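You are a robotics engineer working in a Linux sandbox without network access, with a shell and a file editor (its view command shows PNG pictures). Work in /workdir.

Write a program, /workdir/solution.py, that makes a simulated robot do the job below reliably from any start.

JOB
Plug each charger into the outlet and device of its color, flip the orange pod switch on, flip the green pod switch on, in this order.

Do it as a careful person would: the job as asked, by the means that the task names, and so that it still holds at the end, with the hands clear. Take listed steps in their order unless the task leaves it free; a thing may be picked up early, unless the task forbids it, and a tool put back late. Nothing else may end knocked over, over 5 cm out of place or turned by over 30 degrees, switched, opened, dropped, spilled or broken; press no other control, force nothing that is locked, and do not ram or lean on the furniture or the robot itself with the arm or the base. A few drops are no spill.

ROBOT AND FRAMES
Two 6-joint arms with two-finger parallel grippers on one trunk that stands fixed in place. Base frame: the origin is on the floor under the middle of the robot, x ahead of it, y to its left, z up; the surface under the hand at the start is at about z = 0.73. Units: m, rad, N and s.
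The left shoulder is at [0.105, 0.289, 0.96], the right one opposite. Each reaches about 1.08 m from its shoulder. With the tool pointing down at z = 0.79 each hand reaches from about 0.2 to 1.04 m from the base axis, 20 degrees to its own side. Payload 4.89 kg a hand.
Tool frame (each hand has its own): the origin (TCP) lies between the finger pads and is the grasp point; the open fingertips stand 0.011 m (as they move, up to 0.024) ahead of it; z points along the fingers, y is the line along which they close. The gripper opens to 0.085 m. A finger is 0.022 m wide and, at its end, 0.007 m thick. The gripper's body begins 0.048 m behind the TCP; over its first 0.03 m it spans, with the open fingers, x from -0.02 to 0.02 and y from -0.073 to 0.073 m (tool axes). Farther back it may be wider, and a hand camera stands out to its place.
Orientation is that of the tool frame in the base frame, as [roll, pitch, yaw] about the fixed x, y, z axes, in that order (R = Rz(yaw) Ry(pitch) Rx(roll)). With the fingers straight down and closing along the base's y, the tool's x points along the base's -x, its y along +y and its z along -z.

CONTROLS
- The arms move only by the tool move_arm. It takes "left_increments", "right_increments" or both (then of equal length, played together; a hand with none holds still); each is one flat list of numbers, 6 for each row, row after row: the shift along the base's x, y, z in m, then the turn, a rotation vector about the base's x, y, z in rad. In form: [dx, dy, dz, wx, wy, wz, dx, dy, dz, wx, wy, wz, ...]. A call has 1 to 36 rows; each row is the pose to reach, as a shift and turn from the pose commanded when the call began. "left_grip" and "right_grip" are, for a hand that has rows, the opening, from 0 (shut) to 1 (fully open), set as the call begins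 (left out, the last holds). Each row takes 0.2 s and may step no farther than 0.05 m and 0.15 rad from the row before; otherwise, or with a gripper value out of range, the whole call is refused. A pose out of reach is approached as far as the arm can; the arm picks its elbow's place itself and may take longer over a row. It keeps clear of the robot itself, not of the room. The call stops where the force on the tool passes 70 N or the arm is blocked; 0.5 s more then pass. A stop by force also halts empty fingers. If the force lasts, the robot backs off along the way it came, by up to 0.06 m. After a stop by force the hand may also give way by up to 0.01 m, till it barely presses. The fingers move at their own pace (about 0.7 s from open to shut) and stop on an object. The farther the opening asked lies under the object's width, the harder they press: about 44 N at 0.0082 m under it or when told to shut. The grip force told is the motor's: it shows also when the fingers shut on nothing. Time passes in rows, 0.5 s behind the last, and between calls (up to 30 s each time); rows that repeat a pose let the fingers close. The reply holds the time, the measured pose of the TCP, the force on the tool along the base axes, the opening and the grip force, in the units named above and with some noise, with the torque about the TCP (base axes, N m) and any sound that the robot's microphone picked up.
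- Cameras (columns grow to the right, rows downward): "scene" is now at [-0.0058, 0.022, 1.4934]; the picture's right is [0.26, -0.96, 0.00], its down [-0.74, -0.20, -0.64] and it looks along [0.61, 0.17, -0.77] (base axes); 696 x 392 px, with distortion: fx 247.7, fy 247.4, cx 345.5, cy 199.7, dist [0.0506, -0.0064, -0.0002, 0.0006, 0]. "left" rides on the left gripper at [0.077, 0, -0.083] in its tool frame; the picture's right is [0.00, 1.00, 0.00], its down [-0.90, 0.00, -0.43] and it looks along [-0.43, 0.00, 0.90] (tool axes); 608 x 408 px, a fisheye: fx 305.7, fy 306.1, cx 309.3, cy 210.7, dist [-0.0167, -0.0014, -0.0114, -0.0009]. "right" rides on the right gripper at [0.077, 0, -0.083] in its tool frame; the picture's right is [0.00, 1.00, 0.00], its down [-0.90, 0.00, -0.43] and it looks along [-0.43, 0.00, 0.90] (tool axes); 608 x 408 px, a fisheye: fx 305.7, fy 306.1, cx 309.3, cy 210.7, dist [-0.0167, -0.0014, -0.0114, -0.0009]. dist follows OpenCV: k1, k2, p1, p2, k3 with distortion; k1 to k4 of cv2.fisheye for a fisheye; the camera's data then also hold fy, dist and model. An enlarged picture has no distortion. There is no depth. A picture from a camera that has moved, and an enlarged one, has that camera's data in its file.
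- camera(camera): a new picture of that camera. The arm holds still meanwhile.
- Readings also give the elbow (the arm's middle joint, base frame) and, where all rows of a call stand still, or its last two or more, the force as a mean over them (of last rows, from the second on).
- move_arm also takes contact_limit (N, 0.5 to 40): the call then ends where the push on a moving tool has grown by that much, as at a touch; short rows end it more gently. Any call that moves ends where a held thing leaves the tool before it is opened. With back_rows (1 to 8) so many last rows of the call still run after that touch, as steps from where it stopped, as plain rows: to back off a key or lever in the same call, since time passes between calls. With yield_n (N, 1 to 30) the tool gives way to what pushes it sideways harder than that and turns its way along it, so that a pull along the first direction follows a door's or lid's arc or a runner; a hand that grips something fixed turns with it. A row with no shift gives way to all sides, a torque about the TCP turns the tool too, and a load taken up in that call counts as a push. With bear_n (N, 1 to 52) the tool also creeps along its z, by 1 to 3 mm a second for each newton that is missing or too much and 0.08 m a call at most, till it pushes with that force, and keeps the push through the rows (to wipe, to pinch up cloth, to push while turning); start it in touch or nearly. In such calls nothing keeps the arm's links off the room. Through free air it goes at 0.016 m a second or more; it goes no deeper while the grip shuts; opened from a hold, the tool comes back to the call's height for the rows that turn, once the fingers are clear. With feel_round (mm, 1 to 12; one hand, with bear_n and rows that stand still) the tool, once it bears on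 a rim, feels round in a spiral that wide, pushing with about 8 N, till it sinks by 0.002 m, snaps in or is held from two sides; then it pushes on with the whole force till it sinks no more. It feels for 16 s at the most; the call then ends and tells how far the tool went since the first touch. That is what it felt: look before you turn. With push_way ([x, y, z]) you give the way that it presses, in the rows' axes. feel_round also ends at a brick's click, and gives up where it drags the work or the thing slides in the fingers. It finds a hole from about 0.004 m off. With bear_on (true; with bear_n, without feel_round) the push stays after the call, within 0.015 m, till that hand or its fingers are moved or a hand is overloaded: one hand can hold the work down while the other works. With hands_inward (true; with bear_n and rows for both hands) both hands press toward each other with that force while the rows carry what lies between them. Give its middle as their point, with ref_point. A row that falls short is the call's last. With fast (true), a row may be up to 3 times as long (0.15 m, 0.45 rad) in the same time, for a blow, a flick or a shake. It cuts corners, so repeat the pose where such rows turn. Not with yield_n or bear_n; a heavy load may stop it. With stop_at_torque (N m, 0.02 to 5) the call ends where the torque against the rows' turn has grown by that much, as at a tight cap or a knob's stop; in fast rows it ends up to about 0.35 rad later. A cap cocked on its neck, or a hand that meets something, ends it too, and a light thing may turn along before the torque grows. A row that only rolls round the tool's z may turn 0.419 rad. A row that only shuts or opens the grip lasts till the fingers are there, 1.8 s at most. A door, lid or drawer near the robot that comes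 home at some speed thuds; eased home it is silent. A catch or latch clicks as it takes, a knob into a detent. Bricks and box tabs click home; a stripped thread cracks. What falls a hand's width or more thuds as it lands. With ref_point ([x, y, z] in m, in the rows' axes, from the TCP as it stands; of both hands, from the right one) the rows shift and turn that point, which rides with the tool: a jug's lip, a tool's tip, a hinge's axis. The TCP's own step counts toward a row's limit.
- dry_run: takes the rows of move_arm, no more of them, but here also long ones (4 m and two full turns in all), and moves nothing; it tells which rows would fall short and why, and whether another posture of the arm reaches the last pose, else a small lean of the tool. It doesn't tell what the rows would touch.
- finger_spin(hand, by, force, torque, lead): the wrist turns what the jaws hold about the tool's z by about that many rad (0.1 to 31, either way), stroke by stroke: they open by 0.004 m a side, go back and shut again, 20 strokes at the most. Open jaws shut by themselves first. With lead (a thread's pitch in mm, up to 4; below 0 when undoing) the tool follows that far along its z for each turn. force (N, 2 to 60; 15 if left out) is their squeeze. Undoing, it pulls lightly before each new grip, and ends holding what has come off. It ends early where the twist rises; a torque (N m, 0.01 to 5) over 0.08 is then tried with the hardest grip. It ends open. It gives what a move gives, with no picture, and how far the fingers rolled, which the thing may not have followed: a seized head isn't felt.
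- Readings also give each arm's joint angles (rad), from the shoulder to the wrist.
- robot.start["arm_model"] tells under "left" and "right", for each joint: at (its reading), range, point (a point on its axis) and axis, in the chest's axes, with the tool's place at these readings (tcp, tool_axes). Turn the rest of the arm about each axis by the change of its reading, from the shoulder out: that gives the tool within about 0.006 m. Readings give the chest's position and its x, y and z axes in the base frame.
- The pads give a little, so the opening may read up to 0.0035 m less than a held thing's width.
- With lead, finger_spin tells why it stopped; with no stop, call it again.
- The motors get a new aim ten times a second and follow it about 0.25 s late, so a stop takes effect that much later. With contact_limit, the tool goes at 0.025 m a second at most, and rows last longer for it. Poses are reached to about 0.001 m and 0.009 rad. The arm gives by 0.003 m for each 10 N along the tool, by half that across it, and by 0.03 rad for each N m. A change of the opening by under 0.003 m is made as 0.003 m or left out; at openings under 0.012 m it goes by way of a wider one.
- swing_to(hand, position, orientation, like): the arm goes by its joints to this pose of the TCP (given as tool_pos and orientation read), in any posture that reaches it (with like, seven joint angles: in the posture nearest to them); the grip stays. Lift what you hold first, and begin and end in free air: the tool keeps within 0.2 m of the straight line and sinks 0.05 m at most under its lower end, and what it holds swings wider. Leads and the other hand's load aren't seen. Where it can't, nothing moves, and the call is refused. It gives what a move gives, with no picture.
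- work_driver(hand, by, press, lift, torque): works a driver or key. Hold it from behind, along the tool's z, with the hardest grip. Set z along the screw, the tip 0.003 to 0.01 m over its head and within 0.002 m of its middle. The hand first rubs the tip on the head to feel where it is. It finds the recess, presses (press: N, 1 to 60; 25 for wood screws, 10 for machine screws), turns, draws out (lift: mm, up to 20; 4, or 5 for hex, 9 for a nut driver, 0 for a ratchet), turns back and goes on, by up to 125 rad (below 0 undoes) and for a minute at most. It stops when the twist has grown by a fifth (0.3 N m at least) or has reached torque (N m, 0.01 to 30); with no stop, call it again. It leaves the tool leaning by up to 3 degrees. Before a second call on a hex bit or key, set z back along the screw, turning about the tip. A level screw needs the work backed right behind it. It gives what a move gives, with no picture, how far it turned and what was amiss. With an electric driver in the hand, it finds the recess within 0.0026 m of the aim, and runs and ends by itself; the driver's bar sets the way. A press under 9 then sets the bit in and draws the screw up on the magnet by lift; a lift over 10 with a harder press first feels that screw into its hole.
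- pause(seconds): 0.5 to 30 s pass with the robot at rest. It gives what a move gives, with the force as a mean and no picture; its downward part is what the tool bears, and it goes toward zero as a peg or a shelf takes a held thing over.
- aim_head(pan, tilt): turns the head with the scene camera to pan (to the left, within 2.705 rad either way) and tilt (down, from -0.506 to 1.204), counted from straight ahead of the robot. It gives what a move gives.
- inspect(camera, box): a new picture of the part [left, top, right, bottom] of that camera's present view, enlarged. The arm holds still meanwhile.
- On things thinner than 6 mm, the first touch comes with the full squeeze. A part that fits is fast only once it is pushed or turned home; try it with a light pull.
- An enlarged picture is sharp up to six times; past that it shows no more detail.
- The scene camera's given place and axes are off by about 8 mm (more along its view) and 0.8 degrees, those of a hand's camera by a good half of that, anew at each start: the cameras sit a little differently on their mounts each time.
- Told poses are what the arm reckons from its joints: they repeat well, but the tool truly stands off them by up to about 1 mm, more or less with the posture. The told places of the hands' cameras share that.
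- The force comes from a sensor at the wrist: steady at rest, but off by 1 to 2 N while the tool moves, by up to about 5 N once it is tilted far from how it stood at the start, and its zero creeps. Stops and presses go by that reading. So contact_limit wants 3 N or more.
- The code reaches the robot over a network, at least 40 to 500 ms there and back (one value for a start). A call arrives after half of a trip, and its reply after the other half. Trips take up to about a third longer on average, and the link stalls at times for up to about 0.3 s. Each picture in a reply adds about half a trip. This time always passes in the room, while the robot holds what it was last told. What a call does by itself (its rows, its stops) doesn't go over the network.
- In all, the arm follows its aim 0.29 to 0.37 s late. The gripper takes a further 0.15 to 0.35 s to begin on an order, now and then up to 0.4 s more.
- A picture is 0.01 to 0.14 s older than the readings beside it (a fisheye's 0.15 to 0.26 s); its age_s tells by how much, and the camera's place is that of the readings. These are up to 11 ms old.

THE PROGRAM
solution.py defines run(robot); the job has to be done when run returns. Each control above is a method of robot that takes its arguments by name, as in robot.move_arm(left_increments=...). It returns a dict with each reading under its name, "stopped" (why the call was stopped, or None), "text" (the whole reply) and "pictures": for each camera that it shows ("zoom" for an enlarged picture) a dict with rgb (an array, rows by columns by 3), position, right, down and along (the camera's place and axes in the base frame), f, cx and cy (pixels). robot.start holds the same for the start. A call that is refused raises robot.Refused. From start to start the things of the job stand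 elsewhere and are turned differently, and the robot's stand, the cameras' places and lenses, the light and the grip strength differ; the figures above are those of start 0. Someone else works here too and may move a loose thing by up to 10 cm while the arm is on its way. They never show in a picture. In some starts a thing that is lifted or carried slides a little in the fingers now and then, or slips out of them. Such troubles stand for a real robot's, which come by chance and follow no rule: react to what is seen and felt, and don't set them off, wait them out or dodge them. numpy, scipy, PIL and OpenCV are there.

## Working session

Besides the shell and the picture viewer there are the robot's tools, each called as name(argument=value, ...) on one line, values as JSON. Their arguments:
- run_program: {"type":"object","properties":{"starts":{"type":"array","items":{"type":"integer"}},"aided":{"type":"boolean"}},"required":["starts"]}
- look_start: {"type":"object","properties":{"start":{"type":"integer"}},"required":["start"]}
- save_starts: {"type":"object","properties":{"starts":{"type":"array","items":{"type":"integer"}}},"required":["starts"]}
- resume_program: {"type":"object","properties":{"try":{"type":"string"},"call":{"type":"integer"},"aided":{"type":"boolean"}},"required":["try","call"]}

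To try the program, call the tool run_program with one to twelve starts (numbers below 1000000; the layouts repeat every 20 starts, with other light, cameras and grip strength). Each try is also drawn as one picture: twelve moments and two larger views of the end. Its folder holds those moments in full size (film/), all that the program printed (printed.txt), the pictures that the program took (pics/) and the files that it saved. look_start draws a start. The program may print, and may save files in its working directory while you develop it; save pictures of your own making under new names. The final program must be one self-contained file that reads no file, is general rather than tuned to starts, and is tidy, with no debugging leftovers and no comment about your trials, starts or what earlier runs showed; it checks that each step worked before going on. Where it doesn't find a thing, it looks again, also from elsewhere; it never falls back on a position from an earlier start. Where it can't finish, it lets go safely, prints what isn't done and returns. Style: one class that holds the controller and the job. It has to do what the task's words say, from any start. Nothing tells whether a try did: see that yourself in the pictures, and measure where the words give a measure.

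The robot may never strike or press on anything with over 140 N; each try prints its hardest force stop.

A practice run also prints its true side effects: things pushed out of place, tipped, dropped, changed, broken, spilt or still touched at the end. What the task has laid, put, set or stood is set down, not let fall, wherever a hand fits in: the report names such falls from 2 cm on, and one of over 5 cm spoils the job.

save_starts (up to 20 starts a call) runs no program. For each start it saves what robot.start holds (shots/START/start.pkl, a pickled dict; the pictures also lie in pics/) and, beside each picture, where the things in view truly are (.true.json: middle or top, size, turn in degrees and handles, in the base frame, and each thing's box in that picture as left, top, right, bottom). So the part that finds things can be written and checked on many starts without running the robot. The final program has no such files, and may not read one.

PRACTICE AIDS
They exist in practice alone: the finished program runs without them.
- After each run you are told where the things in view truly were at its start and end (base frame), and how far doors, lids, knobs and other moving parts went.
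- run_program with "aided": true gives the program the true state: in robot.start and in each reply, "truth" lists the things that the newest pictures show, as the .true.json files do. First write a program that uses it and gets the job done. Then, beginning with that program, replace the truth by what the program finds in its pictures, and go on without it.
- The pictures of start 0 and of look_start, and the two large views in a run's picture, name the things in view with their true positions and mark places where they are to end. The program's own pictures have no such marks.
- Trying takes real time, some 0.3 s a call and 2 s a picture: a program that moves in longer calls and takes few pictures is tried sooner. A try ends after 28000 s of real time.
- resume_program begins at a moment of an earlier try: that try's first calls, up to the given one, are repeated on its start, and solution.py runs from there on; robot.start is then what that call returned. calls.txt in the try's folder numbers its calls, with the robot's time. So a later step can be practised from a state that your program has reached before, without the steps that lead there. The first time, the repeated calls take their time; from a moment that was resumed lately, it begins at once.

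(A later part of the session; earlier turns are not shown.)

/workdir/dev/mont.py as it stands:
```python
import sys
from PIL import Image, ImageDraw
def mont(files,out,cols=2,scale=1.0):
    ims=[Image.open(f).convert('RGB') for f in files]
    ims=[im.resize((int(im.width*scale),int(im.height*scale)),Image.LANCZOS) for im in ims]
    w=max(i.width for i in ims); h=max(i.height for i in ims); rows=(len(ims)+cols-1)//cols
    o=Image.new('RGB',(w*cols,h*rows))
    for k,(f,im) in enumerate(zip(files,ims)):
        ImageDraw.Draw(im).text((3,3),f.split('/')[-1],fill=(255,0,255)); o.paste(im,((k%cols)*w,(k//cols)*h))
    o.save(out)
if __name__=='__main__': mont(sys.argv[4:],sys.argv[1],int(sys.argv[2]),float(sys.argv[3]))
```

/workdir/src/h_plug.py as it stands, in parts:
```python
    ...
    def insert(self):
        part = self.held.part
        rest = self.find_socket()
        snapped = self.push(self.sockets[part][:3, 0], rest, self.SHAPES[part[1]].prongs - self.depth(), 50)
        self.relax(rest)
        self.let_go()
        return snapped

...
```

```bash
cd /workdir/runs/008_start41; grep -v '^  #' log.txt | cut -c1-260 | head -70; ls pics/*.png | wc -l
```

```text
= fit_fingers ((pic0 pic1) (0.0853 0.0276)) -> ([0.0027, 0.004, 0.001, -0.0091, 0.0012, 0.0047] 0.9565)
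= find_row ((pic2 pic3 pic4 pic5 pic6 pic7) .) -> {orange=[0.723, 0.59, 0.73] green=[0.723, 0.503, 0.73] blue=[0.723, 0.416, 0.73]}
= find_row ((pic2 pic3 pic4 pic5 pic6 pic7) .) -> {orange=[0.726, 0.239, 0.73] green=[0.726, 0.158, 0.73] blue=[0.717, 0.08, 0.73]}
= fit_outlet ((pic8 pic9) orange <[723.0, 590.0, 772.0] ypr[0.0, 0.0, 0.0]>) -> (<[720.2, 585.2, 771.8] ypr[0.1, 0.0, 0.0]> 0.6264)
= fit_outlet ((pic10 pic11) green <[723.0, 503.0, 772.0] ypr[0.0, 0.0, 0.0]>) -> (<[720.7, 500.0, 771.2] ypr[0.1, 0.0, 0.0]> 0.7184)
= fit_outlet ((pic12 pic13) blue <[723.0, 416.0, 772.0] ypr[0.0, 0.0, 0.0]>) -> (<[720.0, 415.1, 771.9] ypr[0.1, 0.0, 0.0]> 0.827)
= spot_ports (pic14 orange <[726.0, 239.0, 770.0] ypr[-0.1, 0.0, 0.0]> 0.07) -> ([0.726, 0.2363, 0.7692] [0.726, 0.2358, 0.7862])
= spot_ports (pic15 orange <[726.0, 236.3, 769.2] ypr[-0.1, 0.0, 0.0]> 0.015) -> ([0.726, 0.235, 0.769] [0.726, 0.2492, 0.7642] [0.726, 0.2497, 0.771])
= spot_ports (pic16 orange <[726.0, 236.3, 769.2] ypr[-0.1, 0.0, 0.0]> 0.015) -> ([0.726, 0.2383, 0.7685] [0.726, 0.2487, 0.7698] [0.726, 0.234, 0.7862])
= fit_port ((pic15 pic16) orange <[719.7, 236.8, 776.2] ypr[-0.1, 0.0, 0.0]>) -> (<[719.9, 236.7, 776.1] ypr[-0.1, 0.0, 0.0]> 1)
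= spot_ports (pic17 green <[726.0, 158.0, 770.0] ypr[-0.1, 0.0, 0.0]> 0.07) -> ([0.726, 0.1565, 0.7695] [0.726, 0.156, 0.7862])
= spot_ports (pic18 green <[726.0, 156.5, 769.5] ypr[-0.1, 0.0, 0.0]> 0.015) -> ([0.726, 0.1553, 0.7688] [0.726, 0.1697, 0.771] [0.726, 0.1695, 0.7645])
= spot_ports (pic19 green <[726.0, 156.5, 769.5] ypr[-0.1, 0.0, 0.0]> 0.015) -> ([0.726, 0.1578, 0.7688] [0.726, 0.169, 0.7715] [0.726, 0.169, 0.7658])
= fit_port ((pic18 pic19) green <[721.1, 156.7, 774.7] ypr[-0.1, 0.0, 0.0]>) -> (<[720.8, 156.7, 775.0] ypr[-0.1, 0.0, 0.0]> 1)
= spot_ports (pic20 blue <[717.0, 80.0, 770.0] ypr[-0.1, 0.0, 0.0]> 0.07) -> ([0.7169, 0.0413, 0.766] [0.7169, 0.0188, 0.7655])
= spot_ports (pic21 blue <[716.9, 41.3, 766.0] ypr[-0.1, 0.0, 0.0]> 0.015) -> ([0.7169, 0.041, 0.7662] [0.7169, 0.03, 0.766])
= spot_ports (pic22 blue <[716.9, 41.3, 766.0] ypr[-0.1, 0.0, 0.0]> 0.015) -> ([0.7169, 0.0398, 0.7658] [0.7169, 0.0285, 0.7662])
= fit_port ((pic21 pic22) blue <[719.5, 40.2, 762.9] ypr[-0.1, 0.0, 0.0]>) -> (<[719.6, 40.3, 762.7] ypr[-0.1, 0.0, 0.0]> 0.9792)
> examine ((orange charger))
= fit_lying (pic23 orange charger <[667.7, 480.4, 746.8] ypr[67.5, 0.0, 0.0]>) -> {pose=<[669.6, 480.4, 746.8] ypr[65.9, 0.0, 0.0]> quality=0.7769 on_side=False}
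< examine {pose=<[669.6, 480.4, 746.8] ypr[65.9, 0.0, 0.0]> quality=0.7769 on_side=False rating=1.202 shot=pic23} 
> plan_grasp ((orange charger) {pose=<[669.6, 480.4, 746.8] ypr[65.9, 0.0, 0.0]> quality=0.7769 on_side=False rating=1.202 shot=pic23})
< plan_grasp {hand=<[662.2, 464.0, 777.1] ypr[65.9, 0.0, 0.0]> opening=0.037 width=0.03 firm=False cost=17.85} 
> take ((orange charger) {pose=<[669.6, 480.4, 746.8] ypr[65.9, 0.0, 0.0]> quality=0.7769 on_side=False rating=1.202 shot=pic23} {hand=<[662.2, 464.0, 777.1] ypr[65.9, 0.0, 0.0]> opening=0.037 width=0.03 firm=False cost=17.85})
< take None {part=(orange charger) width=0.03 grip=<[17.9, -0.2, -30.3] ypr[0.0, -0.1, 0.1]>}
> set_down ()
PRINT orange charger: it slipped out of the fingers; trying again
> recover ()
> examine ((green charger))
= fit_lying (pic24 green charger <[599.3, 575.5, 746.8] ypr[67.5, 0.0, 0.0]>) -> {pose=<[596.4, 573.5, 746.8] ypr[70.8, 0.0, 0.0]> quality=0.814 on_side=False}
< examine {pose=<[596.4, 573.5, 746.8] ypr[70.8, 0.0, 0.0]> quality=0.814 on_side=False rating=1.749 shot=pic24} 
> plan_grasp ((green charger) {pose=<[596.4, 573.5, 746.8] ypr[70.8, 0.0, 0.0]> quality=0.814 on_side=False rating=1.749 shot=pic24})
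< plan_grasp {hand=<[595.4, 570.6, 757.6] ypr[70.8, 0.0, 0.0]> opening=0.041 width=0.03 firm=True cost=3.5} 
> take ((green charger) {pose=<[596.4, 573.5, 746.8] ypr[70.8, 0.0, 0.0]> quality=0.814 on_side=False rating=1.749 shot=pic24} {hand=<[595.4, 570.6, 757.6] ypr[70.8, 0.0, 0.0]> opening=0.041 width=0.03 firm=True cost=3.5})
< take None {part=(green charger) width=0.03 grip=<[2.9, -0.1, -10.9] ypr[0.3, 0.3, 0.2]>}
> measure_grip ()
= fit_part (pic25 green charger <[596.6, 573.8, 746.8] ypr[70.8, -0.0, -0.1]> (0.005 0.001 0.005 0.03 0.15 0.03) (60 40 25 15 8 4)) -> (<[596.8, 574.3, 746.0] ypr[70.5, 0.5, 0.1]> 0.719)
< measure_grip <[595.5, 571.1, 757.7] ypr[70.5, -0.3, -0.3]> {part=(green charger) width=0.03 grip=<[3.5, -0.1, -11.7] ypr[-0.0, 0.8, 0.4]>}
> bring ()
> measure_grip ()
= fit_part (pic26 green charger <[651.0, 500.2, 788.8] ypr[0.1, 0.2, 0.2]> (0.005 0.001 0.005 0.03 0.15 0.03) (60 40 25 15 8 4)) -> (<[650.8, 500.4, 788.9] ypr[0.6, -0.5, 0.0]> 0.6825)
< measure_grip <[647.4, 500.4, 800.5] ypr[0.1, -0.6, -0.2]> {part=(green charger) width=0.03 grip=<[3.3, 0.0, -11.6] ypr[0.4, 0.1, 0.3]>}
< bring None {part=(green charger) width=0.03 grip=<[3.3, 0.0, -11.6] ypr[0.4, 0.1, 0.3]>}
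> find_socket ()
< find_socket [0.1, -0.1, 0.2] {part=(green charger) width=0.03 grip=<[3.3, 0.0, -11.6] ypr[0.4, 0.1, 0.3]>}
> push ([1.0, -0.0015, -0.0] [0.1, -0.1, 0.2] 0.01186 50)
< push True {part=(green charger) width=0.03 grip=<[3.3, 0.0, -11.6] ypr[0.4, 0.1, 0.3]>}
> relax ([0.1, -0.1, 0.2])
< relax None {part=(green charger) width=0.03 grip=<[3.3, 0.0, -11.6] ypr[0.4, 0.1, 0.3]>}
> gap_at_socket ((green charger))
= fit_part (pic27 green charger <[696.7, 500.1, 771.2] ypr[-0.1, 0.0, 0.0]> (0.005 0.0005 0.0003 0.03 0.01 0.01) (50 30 15 8 4)) -> (<[696.5, 500.4, 770.9] ypr[-0.4, 0.0, 0.1]> 0.983)
< gap_at_socket 0.0001671 
PRINT green charger is plugged in
> examine ((orange charger))
= fit_lying (pic28 orange charger <[574.4, 380.7, 746.8] ypr[60.0, 0.0, 0.0]>) -> {pose=<[573.9, 374.8, 746.8] ypr[54.2, 0.0, 0.0]> quality=0.6774 on_side=False}
= fit_lying (pic29 orange charger <[578.6, 376.2, 746.8] ypr[52.5, 0.0, 0.0]>) -> {pose=<[574.7, 376.0, 744.8] ypr[55.0, 0.0, 0.0]> quality=0.5814 on_side=True}
< examine {pose=<[574.7, 376.0, 744.8] ypr[55.0, 0.0, 0.0]> quality=0.5814 on_side=True rating=1.276 shot=pic29} 
> plan_grasp ((orange charger) {pose=<[574.7, 376.0, 744.8] ypr[55.0, 0.0, 0.0]> quality=0.5814 on_side=True rating=1.276 shot=pic29})
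< plan_grasp {hand=<[572.9, 373.6, 757.2] ypr[55.0, 0.0, 0.0]> opening=0.045 width=0.034 firm=False cost=13.5} 
> take ((orange charger) {pose=<[574.7, 376.0, 744.8] ypr[55.0, 0.0, 0.0]> quality=0.5814 on_side=True rating=1.276 shot=pic29} {hand=<[572.9, 373.6, 757.2] ypr[55.0, 0.0, 0.0]> opening=0.045 width=0.034 firm=False cost=13.5})
PRINT orange charger: the fingers shut on 44 mm; trying again
> recover ()
> examine ((orange charger))
= fit_lying (pic30 orange charger <[576.1, 373.7, 746.8] ypr[52.5, 0.0, 0.0]>) -> {pose=<[576.9, 374.7, 744.8] ypr[53.6, 0.0, 0.0]> quality=0.4848 on_side=True}
< examine {pose=<[576.9, 374.7, 744.8] ypr[53.6, 0.0, 0.0]> quality=0.4848 on_side=True rating=1.333 shot=pic30} 
> plan_grasp ((orange charger) {pose=<[576.9, 374.7, 744.8] ypr[53.6, 0.0, 0.0]> quality=0.4848 on_side=True rating=1.333 shot=pic30})
< plan_grasp {hand=<[575.1, 372.3, 757.2] ypr[53.6, 0.0, 0.0]> opening=0.045 width=0.034 firm=False cost=13.5} 
> take ((orange charger) {pose=<[576.9, 374.7, 744.8] ypr[53.6, 0.0, 0.0]> quality=0.4848 on_side=True rating=1.333 shot=pic30} {hand=<[575.1, 372.3, 757.2] ypr[53.6, 0.0, 0.0]> opening=0.045 width=0.034 firm=False cost=13.5})
PRINT orange charger: the fingers shut on 44 mm; trying again
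> recover ()
37
```

View /workdir/runs/008_start41/film.png

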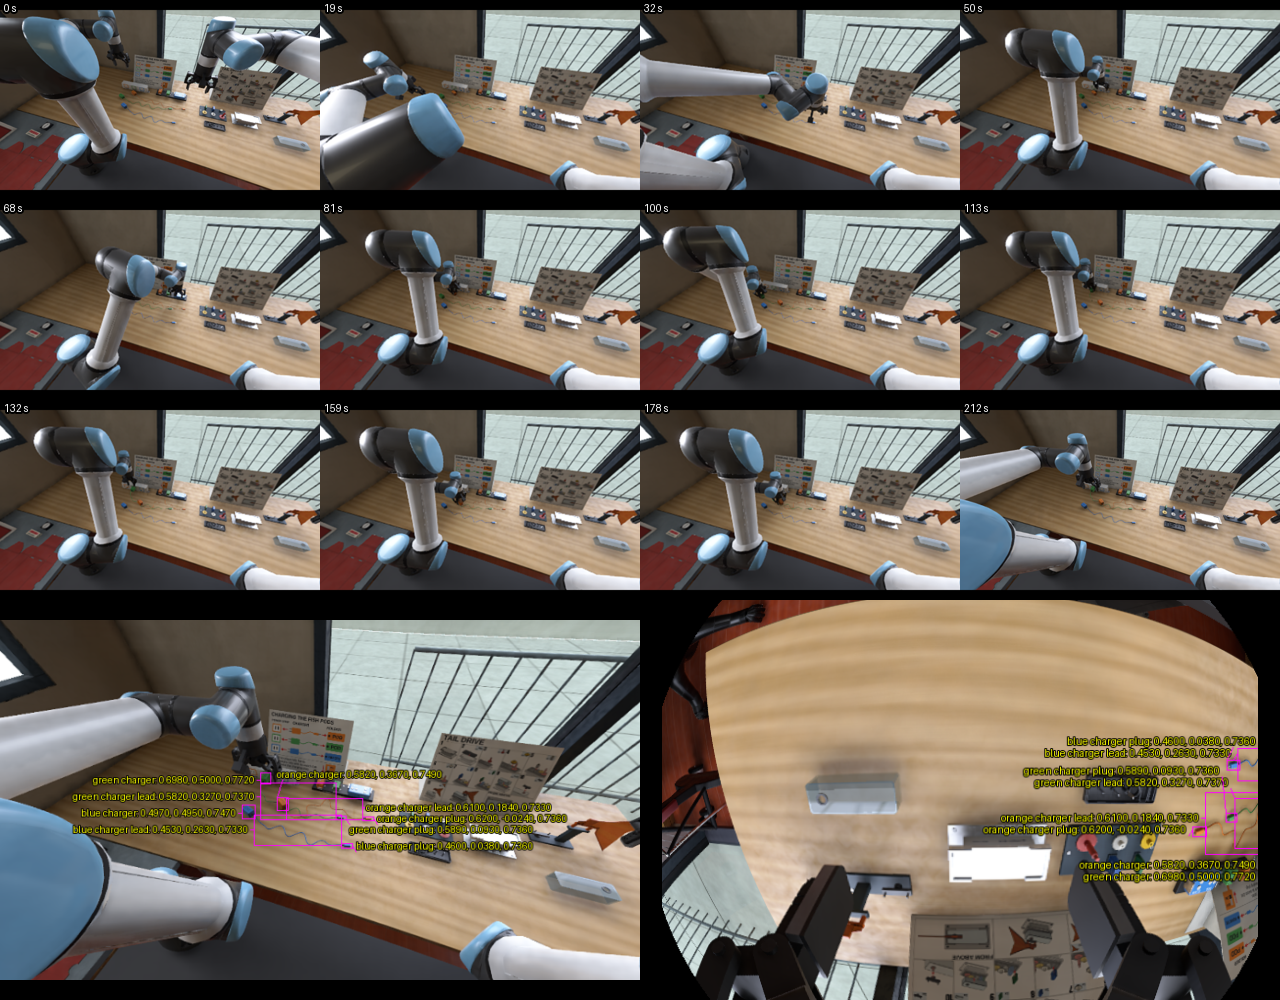

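```bash
cd /workdir/runs/008_start41; cat > /workdir/dev/pic.py <<'E'
import sys,glob; sys.path.insert(0,'/workdir/dev')
from mont import mont
d=glob.glob(f'/workdir/runs/{sys.argv[1]}*')[0]; F=[f for f in sorted(glob.glob(d+'/pics/*.png')) if '/000_' not in f]
mont([F[int(i)] for i in sys.argv[4:]],'/workdir/v/a.png',int(sys.argv[2]),float(sys.argv[3]))
E
awk '/> take \(\(orange/{c++} c==1' log.txt | grep '^  #' | cut -c1-230 | sed -n '1,42p'; python3 /workdir/dev/pic.py 008 4 0.6 8 10 20 21 23 28 29 33
```

```text
  #51 t78 d[-11.9, -19.5, -7.8, 3.4, 2.3, 105.3] {'left_grip': 0.4352941176470588} p[0.6621, 0.4634, 0.8221] o[3.136, 0.005, -1.997] F[0.1, 0.1, 0.4] w0.0369  
  #52 t81 d[0.1, 0.6, -45.0, -6.9, -3.0, 6.3] {'contact_limit': 6} p[0.662, 0.4642, 0.7772] o[-3.14, -0.002, -1.991] F[-0.2, 0.4, 0.6] w0.0369  
  #53 t83 d[0.0, 0.0, 0.0, 0.0, 0.0, 0.0] {'left_grip': 0.0} p[0.6622, 0.4632, 0.7774] o[-3.14, 0.0, -1.982] F[0.0, 0.0, 0.9] w0.0301  
  #54 t85 d[0.0, 0.0, 41.8, -0.0, -0.0, -0.0]  p[0.6624, 0.4635, 0.8188] o[-3.14, -0.002, -1.982] F[-0.1, 0.2, -0.6] w0.0301  
  #55 t88 d[-94.6, -120.0, 0.0, 0.0, 0.0, -0.0]  p[0.5681, 0.3439, 0.8196] o[-3.14, 0.002, -1.981] F[0.2, -0.3, 1.0] w0.0 stopped in row 8 (left hand): the held thing left the tool; the commanded pose is now the measured one ['sto
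  #56 t89 d[0.0, 0.0, 10.2, 0.0, 0.0, 0.0]  p[0.5678, 0.3436, 0.8295] o[-3.14, 0.0, -1.982] F[-0.3, -0.5, 0.4] w0.0  
  #57 t92 d[26.3, 230.5, 0.3, 0.5, 1.5, 149.4] {'left_grip': 0.5882352941176471} p[0.5946, 0.5744, 0.8295] o[3.14, 0.0, -1.834] F[0.1, -0.6, 0.4] w0.0496  
  #58 inspect pic24
  #59 t94 d[0.8, -3.8, -7.7, -0.5, -1.5, -71.7] {'left_grip': 0.4823529411764705} p[0.5948, 0.5706, 0.822] o[3.14, 0.0, -1.902] F[-0.2, -0.3, 1.3] w0.0415  
  #60 t98 d[0.6, 0.0, -64.4, -0.5, -1.5, -3.7] {'contact_limit': 6} p[0.5953, 0.5707, 0.7577] o[-3.138, 0.005, -1.911] F[-0.2, -0.2, 0.7] w0.0415  
  #61 t100 d[0.0, 0.0, 0.0, 0.0, 0.0, 0.0] {'left_grip': 0.0} p[0.5953, 0.5707, 0.7578] o[-3.136, 0.005, -1.911] F[-0.2, -0.2, 1.6] w0.0301  
  #62 inspect pic25
  #63 t102 d[0.0, 0.0, 42.7, 0.0, -0.0, 0.0]  p[0.5958, 0.5708, 0.8003] o[-3.138, 0.005, -1.911] F[0.9, 0.1, 0.0] w0.0301  
  #64 t107 d[51.2, -70.4, -0.0, 2.5, -10.1, -1231.6]  p[0.647, 0.5001, 0.8004] o[-3.136, 0.01, -3.14] F[-0.3, 0.2, -0.5] w0.0301  
  #65 inspect pic26
  #66 t109 d[18.3, 0.0, -0.2, 1.3, 8.6, -10.8]  p[0.6648, 0.5005, 0.8002] o[-3.135, 0.002, 3.136] F[-0.6, 0.1, 0.0] w0.0301  
  #67 t111 d[9.5, -0.4, -17.4, 2.2, 0.6, -3.6]  p[0.6749, 0.5, 0.783] o[-3.135, 0.002, 3.128] F[0.1, -0.1, 0.2] w0.0301  
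  #68 t113 d[8.4, -0.0, -0.0, 0.0, 0.0, 0.0] {'contact_limit': 8} p[0.6815, 0.5005, 0.7827] o[-3.134, -0.001, 3.129] F[-7.2, 1.6, 1.5] w0.0301  
  #69 t114 d[3.0, -0.0, -0.0, 0.0, 0.0, 0.0]  p[0.6825, 0.5001, 0.7825] o[-3.138, -0.003, 3.131] F[-12.4, 3.4, 2.0] w0.0301  
  #70 t115 d[3.0, -0.0, -0.0, 0.0, 0.0, 0.0]  p[0.6866, 0.5002, 0.7826] o[-3.138, 0.0, 3.131] F[-8.1, 1.7, 0.9] w0.0301  
  #71 t116 d[3.0, -0.0, -0.0, 0.0, 0.0, 0.0]  p[0.6875, 0.5004, 0.7828] o[-3.138, -0.004, 3.133] F[-16.2, 2.5, 3.9] w0.0301  
  #72 t118 d[2.9, -0.0, -0.0, 0.0, 0.0, 0.0]  p[0.688, 0.4999, 0.7829] o[-3.138, -0.007, 3.133] F[-23.3, 3.4, 4.8] w0.0301  
  #73 t119 d[2.7, -0.0, -0.0, 0.0, 0.0, 0.0]  p[0.6887, 0.5003, 0.7829] o[-3.136, -0.011, 3.133] F[-30.0, 1.9, 6.3] w0.0301  
  #74 t120 d[2.3, -0.0, -0.0, 0.0, 0.0, 0.0]  p[0.6915, 0.5003, 0.783] o[-3.138, -0.012, 3.133] F[-28.3, 2.7, 6.6] w0.0301  
  #75 t121 d[1.5, -0.0, -0.0, 0.0, 0.0, 0.0]  p[0.6936, 0.5001, 0.7828] o[-3.138, -0.009, 3.135] F[-28.6, 3.1, 6.7] w0.0301  ['heard: snap']
  #76 t123 d[-6.4, 0.7, 1.4, 0.0, 0.0, 0.0]  p[0.6936, 0.5002, 0.7827] o[-3.138, -0.005, 3.133] F[-5.4, 0.8, -2.2] w0.0301  
  #77 t124 d[-1.2, 0.2, -0.5, 0.0, 0.0, 0.0]  p[0.6935, 0.5002, 0.7825] o[-3.138, -0.002, 3.131] F[-3.3, 1.4, -0.6] w0.0301  
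  #78 t126 d[-0.8, 0.3, -0.2, 0.0, 0.0, 0.0]  p[0.6935, 0.5003, 0.7824] o[-3.138, 0.002, 3.129] F[0.7, -1.8, -1.7] w0.0301  
  #79 t127 d[0.1, -0.4, -0.4, 0.0, 0.0, 0.0]  p[0.6935, 0.5003, 0.7824] o[-3.138, 0.002, 3.129] F[0.1, 0.0, -1.2] w0.0301  
  #80 t129 d[0.0, 0.0, 0.0, 0.0, 0.0, 0.0] {'left_grip': 0.4599999999999999} p[0.6933, 0.5004, 0.7833] o[-3.138, 0.002, 3.129] F[0.2, -0.2, 1.2] w0.0397  
  #81 t131 d[0.0, 0.0, 46.5, 0.0, 0.0, 0.0]  p[0.6933, 0.5002, 0.8295] o[-3.138, 0.002, 3.129] F[0.1, -0.1, 0.4] w0.0397  
  #82 t132 d[-6.6, -0.1, 10.3, 3.6, 2.0, 11.1] {'left_grip': 0.5882352941176471} p[0.6865, 0.5002, 0.8401] o[-3.138, 0.002, 3.138] F[-0.1, 0.2, 1.2] w0.0505  
  #83 inspect pic27
  #84 t136 d[-118.4, -156.3, -10.3, 2.0, 3.9, 1164.2] {'left_grip': 0.5882352941176471} p[0.5684, 0.3447, 0.8299] o[3.14, 0.0, -1.979] F[0.6, 0.0, 0.3] w0.0505  
  #85 inspect pic28
  #86 t138 d[5.5, 30.1, -0.1, -0.8, -1.4, -217.1] {'left_grip': 0.5882352941176471} p[0.5733, 0.3745, 0.8298] o[3.141, -0.002, -2.196] F[0.0, -0.4, 0.9] w0.0505  
  #87 inspect pic29
```

View /workdir/v/a.png

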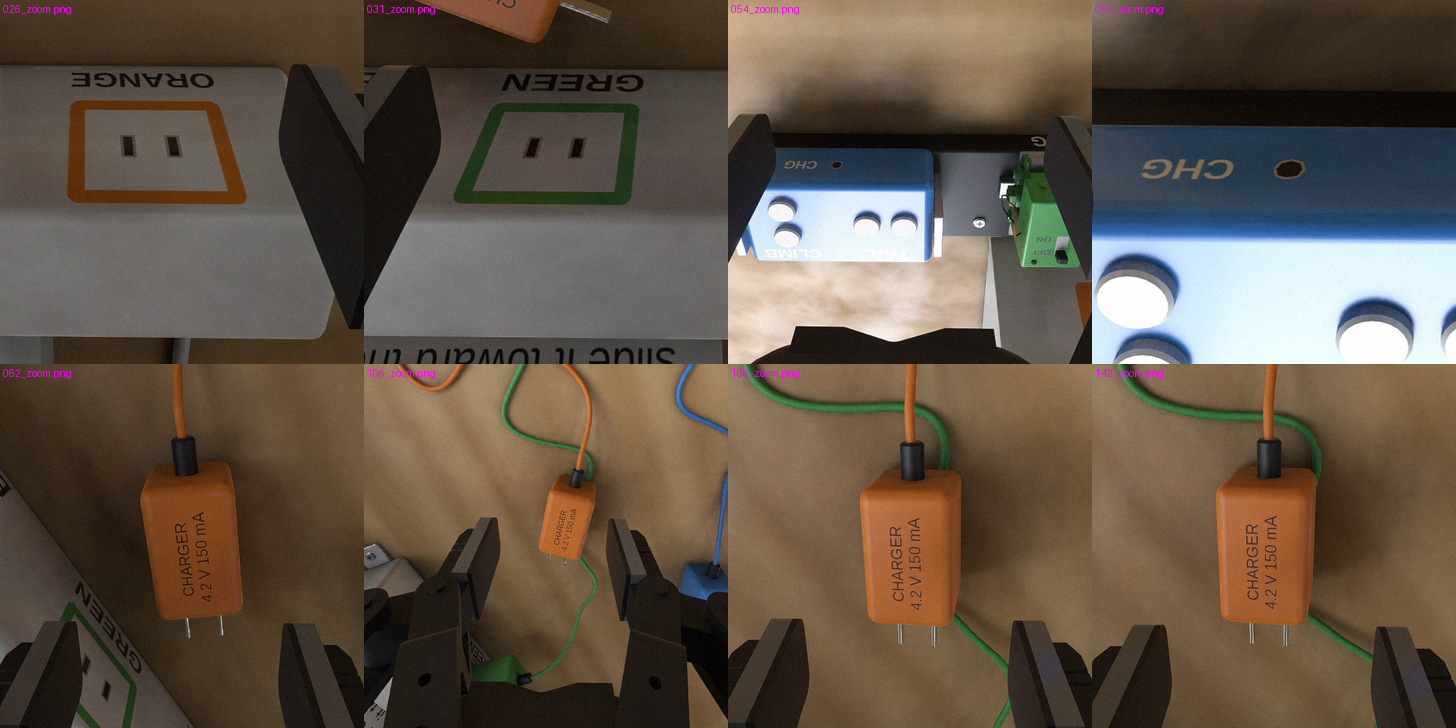

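```bash
cd /workdir; wc -l src/*.py; cat src/a_head.py src/b_cam.py
```

```text
  101 src/a_head.py
  167 src/b_cam.py
  226 src/c_find.py
   89 src/d_move.py
  118 src/e_setup.py
   87 src/f_room.py
  128 src/g_pick.py
  149 src/h_plug.py
   48 src/i_switch.py
    2 src/z_run.py
 1115 total
"""Plugs each charger into the outlet and the device of its colour, then switches both pods on.

The left arm does the work, guided by its own camera. Poses are 4 x 4 matrices in the base
frame. The hand's frame sits at the TCP with z up the fingers, y along the closing line and x
away from the camera. A part's frame sits in the middle of its body with x along its prongs, so
a hand that holds a part squarely has the part's axes.
"""
import itertools
from types import SimpleNamespace

import cv2
import numpy as np
from scipy.spatial.transform import Rotation


class ChargingJob:
    COLOURS = ('orange', 'green', 'blue')
    HUES = {'orange': (0.63, 0.78), 'green': (-0.75, 0.65), 'blue': (-0.77, -0.64)}
    SWITCHES = ('orange', 'green')

    # The two ends of a lead: the body's size and edge radius, the prongs' length and the black
    # sleeve through which the lead leaves the body.
    SHAPES = {
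        'charger': SimpleNamespace(size=np.array([0.048, 0.030, 0.034]), radius=0.004,
                                   prongs=0.016, sleeve=0.012, sleeve_radius=0.004),
        'plug': SimpleNamespace(size=np.array([0.026, 0.012, 0.012]), radius=0.0025,
                                prongs=0.009, sleeve=0.010, sleeve_radius=0.003),
    }
    OUTLET_HEIGHT = 0.042
    OUTLET_FRAME = np.array([0.046, 0.040])
    KNOB = np.array([0.0045, 0.0045, 0.0055])

    TOOL_TO_HAND = np.diag([-1.0, 1.0, -1.0])
    CAMERA_PLACE = np.array([-0.0769, 0.0, 0.0826])
    CAMERA_AXES = np.array([[0.0, 0.9026, 0.4305], [1.0, 0.0, 0.0], [0.0, 0.4305, -0.9026]])
    FULL_OPENING = 0.085

    HOVER = 0.1
    CARRY = 0.042
    STANDOFF = 0.012
    PROBES = ((0, 0), (0, 1), (0, -1), (1, 0), (-1, 0), (0, 2), (0, -2), (1, 1), (-1, -1), (-1, 1), (1, -1))

    def __init__(self, robot):
        self.robot = robot
        self.reading = robot.start
        self.mount_error = np.zeros(6)
        self.cast = np.zeros(2)
        self.table = 0.73
        self.sockets = {}
        self.lying = {}
        self.decoys = {(colour, kind): [] for colour in self.COLOURS for kind in self.SHAPES}
        self.seated = set()
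        self.switched = []
        self.held = None

    # ------------------------------------------------------------------ geometry

    @staticmethod
    def pose(position=(0, 0, 0), yaw=0.0, pitch=0.0, roll=0.0):
        pose = np.eye(4)
        pose[:3, :3] = Rotation.from_euler('xyz', [roll, pitch, yaw]).as_matrix()
        pose[:3, 3] = position
        return pose

    @staticmethod
    def apply(pose, points):
        return np.asarray(points) @ pose[:3, :3].T + pose[:3, 3]

    @staticmethod
    def yaw_of(pose):
        return float(np.arctan2(-pose[0, 1], pose[1, 1]))

    @staticmethod
    def grid(*axes):
        return np.stack(np.meshgrid(*axes, indexing='ij'), -1)

    @staticmethod
    def fingertip(opening):
        """How far the fingertips stand below the TCP at this opening."""
        link = 0.0574
        return 0.024 - link + np.sqrt(link ** 2 - ((opening - 0.0115) / 2) ** 2)

    @staticmethod
    def rounded_box(size, radius):
        turns = np.linspace(0, np.pi / 2, 6)
        corner = np.array([[np.cos(a) * np.cos(b), np.sin(a) * np.cos(b), np.sin(b)]
                           for a in turns for b in turns])
        corner = np.asarray(size) / 2 - radius + radius * corner
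        return np.concatenate([corner * signs for signs in itertools.product((-1, 1), repeat=3)])

    @staticmethod
    def rod(start, end, radius):
        turns = np.linspace(0, 2 * np.pi, 32, endpoint=False)
        return np.array([[x, radius * np.cos(a), radius * np.sin(a)] for x in (start, end) for a in turns])

    def finger_pad(self, opening, side):
        turns = np.linspace(0, np.pi / 2, 7)
        section = np.r_[0.005 * np.c_[np.cos(turns), 1 - np.sin(turns)] + [0.006, 0], [[0.011, 0.038]]]
        return np.array([[end * x, side * (opening / 2 + y), z - self.fingertip(opening)]
                         for x, z in section for end in (-1, 1) for y in (0, 0.0065)])

    # ------------------------------------------------------------------ pictures

    def mount(self, error):
        """The camera's pose in the hand's frame."""
        mount = self.pose(self.CAMERA_PLACE + error[:3])
        mount[:3, :3] = Rotation.from_rotvec(error[3:]).as_matrix() @ self.CAMERA_AXES
        return mount

    def shot_of(self, picture):
        told = self.pose(picture['position'])
        told[:3, :3] = np.stack([picture['right'], picture['down'], picture['along']], 1)
        hand = told @ np.linalg.inv(self.mount(np.zeros(6)))
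        return SimpleNamespace(
            rgb=np.asarray(picture['rgb'], np.float32), hand=hand, maps=None,
            camera=hand @ self.mount(self.mount_error), lens=picture.get('dist'),
            focal=np.array([picture['f'], picture.get('fy', picture['f'])]),
            centre=np.array([picture['cx'], picture['cy']]))

    @staticmethod
    def project(shot, points):
        local = (np.asarray(points) - shot.camera[:3, 3]) @ shot.camera[:3, :3]
        across, depth = local[..., :2], local[..., 2:]
        if shot.lens is None:
            return across / np.maximum(depth, 1e-4) * shot.focal + shot.centre
        radius = np.linalg.norm(across, axis=-1, keepdims=True) + 1e-12
        angle = np.minimum(np.arctan2(radius, depth), 1.3)
        angle = angle * np.polyval([*shot.lens[::-1], 1], angle ** 2)
        return across / radius * angle * shot.focal + shot.centre

    @staticmethod
    def sample(image, pixels):
        """The image's values at these pixels, zero outside of it."""
        flat = np.asarray(pixels, np.float32).reshape(-1, 2)
        rows = np.resize(flat, (len(flat) // 1024 + 1, 1024, 2))
        values = cv2.remap(image, rows, None, cv2.INTER_LINEAR)
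        return values.reshape(-1, *image.shape[2:])[:len(flat)].reshape(pixels.shape[:-1] + image.shape[2:])

    def seen(self, shot, name, points):
        """The values of one of the shot's maps at points of the room."""
        return self.sample(self.maps(shot)[name], self.project(shot, points))

    @staticmethod
    def chroma(shot):
        log = np.log(cv2.GaussianBlur(shot.rgb, (0, 0), 0.8) + 8)
        return log[..., 0] - log[..., 1], log[..., 1] - log[..., 2]

    def balance_colours(self, shots):
        """Takes the camera's colour cast from the wood of the table."""
        wood = []
        for shot in shots:
            red, yellow = (part[:200] for part in self.chroma(shot))
            level = shot.rgb[:200, :, 0]
            chosen = (level > 70) & (level < 245) & (red > 0.05) & (red + yellow > 0.2)
            wood.append(np.c_[red[chosen], yellow[chosen]])
        wood = np.concatenate(wood)
        if len(wood) > 1000:
            self.cast = np.median(wood, 0) - [0.2, 0.28]

    def maps(self, shot):
        """Images that are about 1 where the shot shows a colour or black, and 0 on the table."""
        if shot.maps is None:
            red, yellow = (part - cast for part, cast in zip(self.chroma(shot), self.cast))
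            level = cv2.GaussianBlur(shot.rgb.max(2), (0, 0), 0.8)
            warmth = (red + yellow) / 1.23 - np.maximum(abs(red - 0.7 * yellow) - 0.3, 0)
            wood = ((warmth > 0.2) & (warmth < 0.55) & (level > 50)) | (level > 250)
            lit = np.clip((level - 15) / 25, 0, 1)

            def background(image, default):
                small = cv2.resize(np.where(wood, image, default).astype(np.float32), None,
                                   fx=0.125, fy=0.125, interpolation=cv2.INTER_AREA)
                small = cv2.medianBlur(np.clip(small, 0, 255).astype(np.uint8), 11)
                return cv2.resize(small, level.shape[::-1]).astype(np.float32)

            wood_warmth = np.clip(background(255 * warmth, 100) / 255, 0.15, 0.5)
            wood_level = background(level, np.median(level[wood]) if wood.any() else 128)
            shot.maps = {
                'orange': np.clip((warmth - wood_warmth) / 0.4 - 0.15, 0, 1) * lit,
                'green': np.clip(np.minimum(-red, yellow) / 0.3 - 0.1, 0, 1) * lit,
                'blue': np.clip(np.minimum(-yellow, -red - yellow) / 0.3 - 0.1, 0, 1) * lit,
                'black': np.clip((0.8 - level / wood_level) / 0.4, 0, 1),
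                'wood': np.clip(warmth / 0.2, level > 235, 1) * np.clip(2.5 * level / wood_level - 0.75, 0, 1),
                'level': level,
                'chroma': np.stack([red, yellow], -1) * lit[..., None],
            }
            shot.maps = {name: image.astype(np.float32) for name, image in shot.maps.items()}
        return shot.maps

    # ------------------------------------------------------------------ fitting outlines

    def outline(self, shot, solid, spacing=6.0):
        """Points along the outline of a convex solid in a shot, and their outward normals."""
        pixels = self.project(shot, solid)
        first = cv2.convexHull(pixels.astype(np.float32), returnPoints=False)[:, 0]
        second = np.roll(first, -1)
        sides = pixels[second] - pixels[first]
        lengths = np.linalg.norm(sides, axis=1)
        walked = np.r_[0, np.cumsum(lengths)]
        stops = np.linspace(0, walked[-1], int(np.clip(walked[-1] / spacing, 16, 240)), endpoint=False)
        side = np.searchsorted(walked, stops, 'right') - 1
        share = ((stops - walked[side]) / lengths[side])[:, None]
        points = solid[first[side]] * (1 - share) + solid[second[side]] * share
        return points, sides[side][:, ::-1] * [1, -1] / lengths[side, None]

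    def edges(self, image, pixels, normals, reach):
        """Where the image falls most steeply along each normal, and how steeply."""
        steps = np.arange(-reach - 2, reach + 3.0)
        lines = pixels[:, None] + steps[:, None] * normals[:, None]
        along = normals[:, None, ::-1] * [1, -1]
        profiles = np.mean([self.sample(image, lines + k * along) for k in range(-2, 3)], 0)
        fall = -np.gradient(cv2.GaussianBlur(profiles, (0, 1), max(0.8, reach / 12)), axis=1)
        best = np.argmax((fall * np.exp(-0.5 * (steps / reach) ** 2))[:, 2:-2], 1) + 2
        before, peak, after = (fall[np.arange(len(best)), best + k] for k in (-1, 0, 1))
        between = (before - after) / np.minimum(2 * (before - 2 * peak + after), -1e-9)
        return steps[best] + np.clip(between, -1, 1), peak

    def fit(self, outlines, place, spread, reaches):
        """Moves a model until its outlines lie on the edges in the shots.

        place(values) gives the model's pose and spread says how far each value may be from zero.
        outlines lists (shot, image, solid, keep): a solid of the model, an image in which it is
        brighter than its surroundings, and keep(points, normals), which picks the visible part of
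        its outline. Returns the values and the share of the outline that found its edge.
        """
        values, spread = np.zeros(len(spread)), np.asarray(spread, float)
        for reach in reaches:
            pose, marks = place(values), []
            for shot, image, solid, keep in outlines:
                points, normals = self.outline(shot, self.apply(pose, solid))
                pixels = self.project(shot, points)
                points = self.apply(np.linalg.inv(pose), points)
                chosen = ((pixels > 3) & (pixels < np.array(image.shape[::-1]) - 4)).all(1) & keep(points, normals)
                if chosen.sum() < 4:
                    continue
                points, normals, pixels = points[chosen], normals[chosen], pixels[chosen]
                offsets, steepness = self.edges(image, pixels, normals, reach)
                weights = np.clip(steepness / max(0.6 * np.percentile(steepness, 75), 1e-6), 0, 1)
                marks.append((shot, points, normals, pixels + offsets[:, None] * normals, weights))
            if not marks:
                return values, 0.0

            def misses(trial):
                pose = place(trial)
                return np.concatenate([((self.project(shot, self.apply(pose, points)) - found) * normals).sum(1)
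                                       for shot, points, normals, found, _ in marks])

            weights = np.concatenate([mark[-1] for mark in marks])
            for round_ in range(4):
                miss = misses(values)
                slopes = np.stack([(misses(values + 1e-5 * unit) - miss) / 1e-5 for unit in np.eye(len(values))], 1)
                scale = max(reach / (2 + 2 * round_), 0.7)
                trust = weights / (1 + (miss / scale) ** 2) / (3 * scale) ** 2
                values = values - np.linalg.solve(slopes.T @ (trust[:, None] * slopes) + np.diag(spread ** -2),
                                                  slopes.T @ (trust * miss) + values / spread ** 2)
        return values, float(np.mean((abs(misses(values)) < 2) & (weights > 0.3)))

    def fit_fingers(self, shots, openings):
        """The error of the camera's mount, from the finger pads' outlines in shots of one hand pose."""
        outlines = []
        for shot, opening in zip(shots, openings):
            view = SimpleNamespace(**{**vars(shot), 'camera': np.eye(4)})
            for side in (-1, 1):
                def clear(_, normals, side=side):
                    return (normals[:, 0] * side < -0.3) | (normals[:, 1] < -0.9)
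                outlines.append((view, -shot.rgb[..., 0], self.finger_pad(opening, side), clear))
        return self.fit(outlines, lambda error: np.linalg.inv(self.mount(error)),
                        [0.004] * 3 + [0.006] * 3, (70, 50, 30, 15, 8, 4, 3))
```

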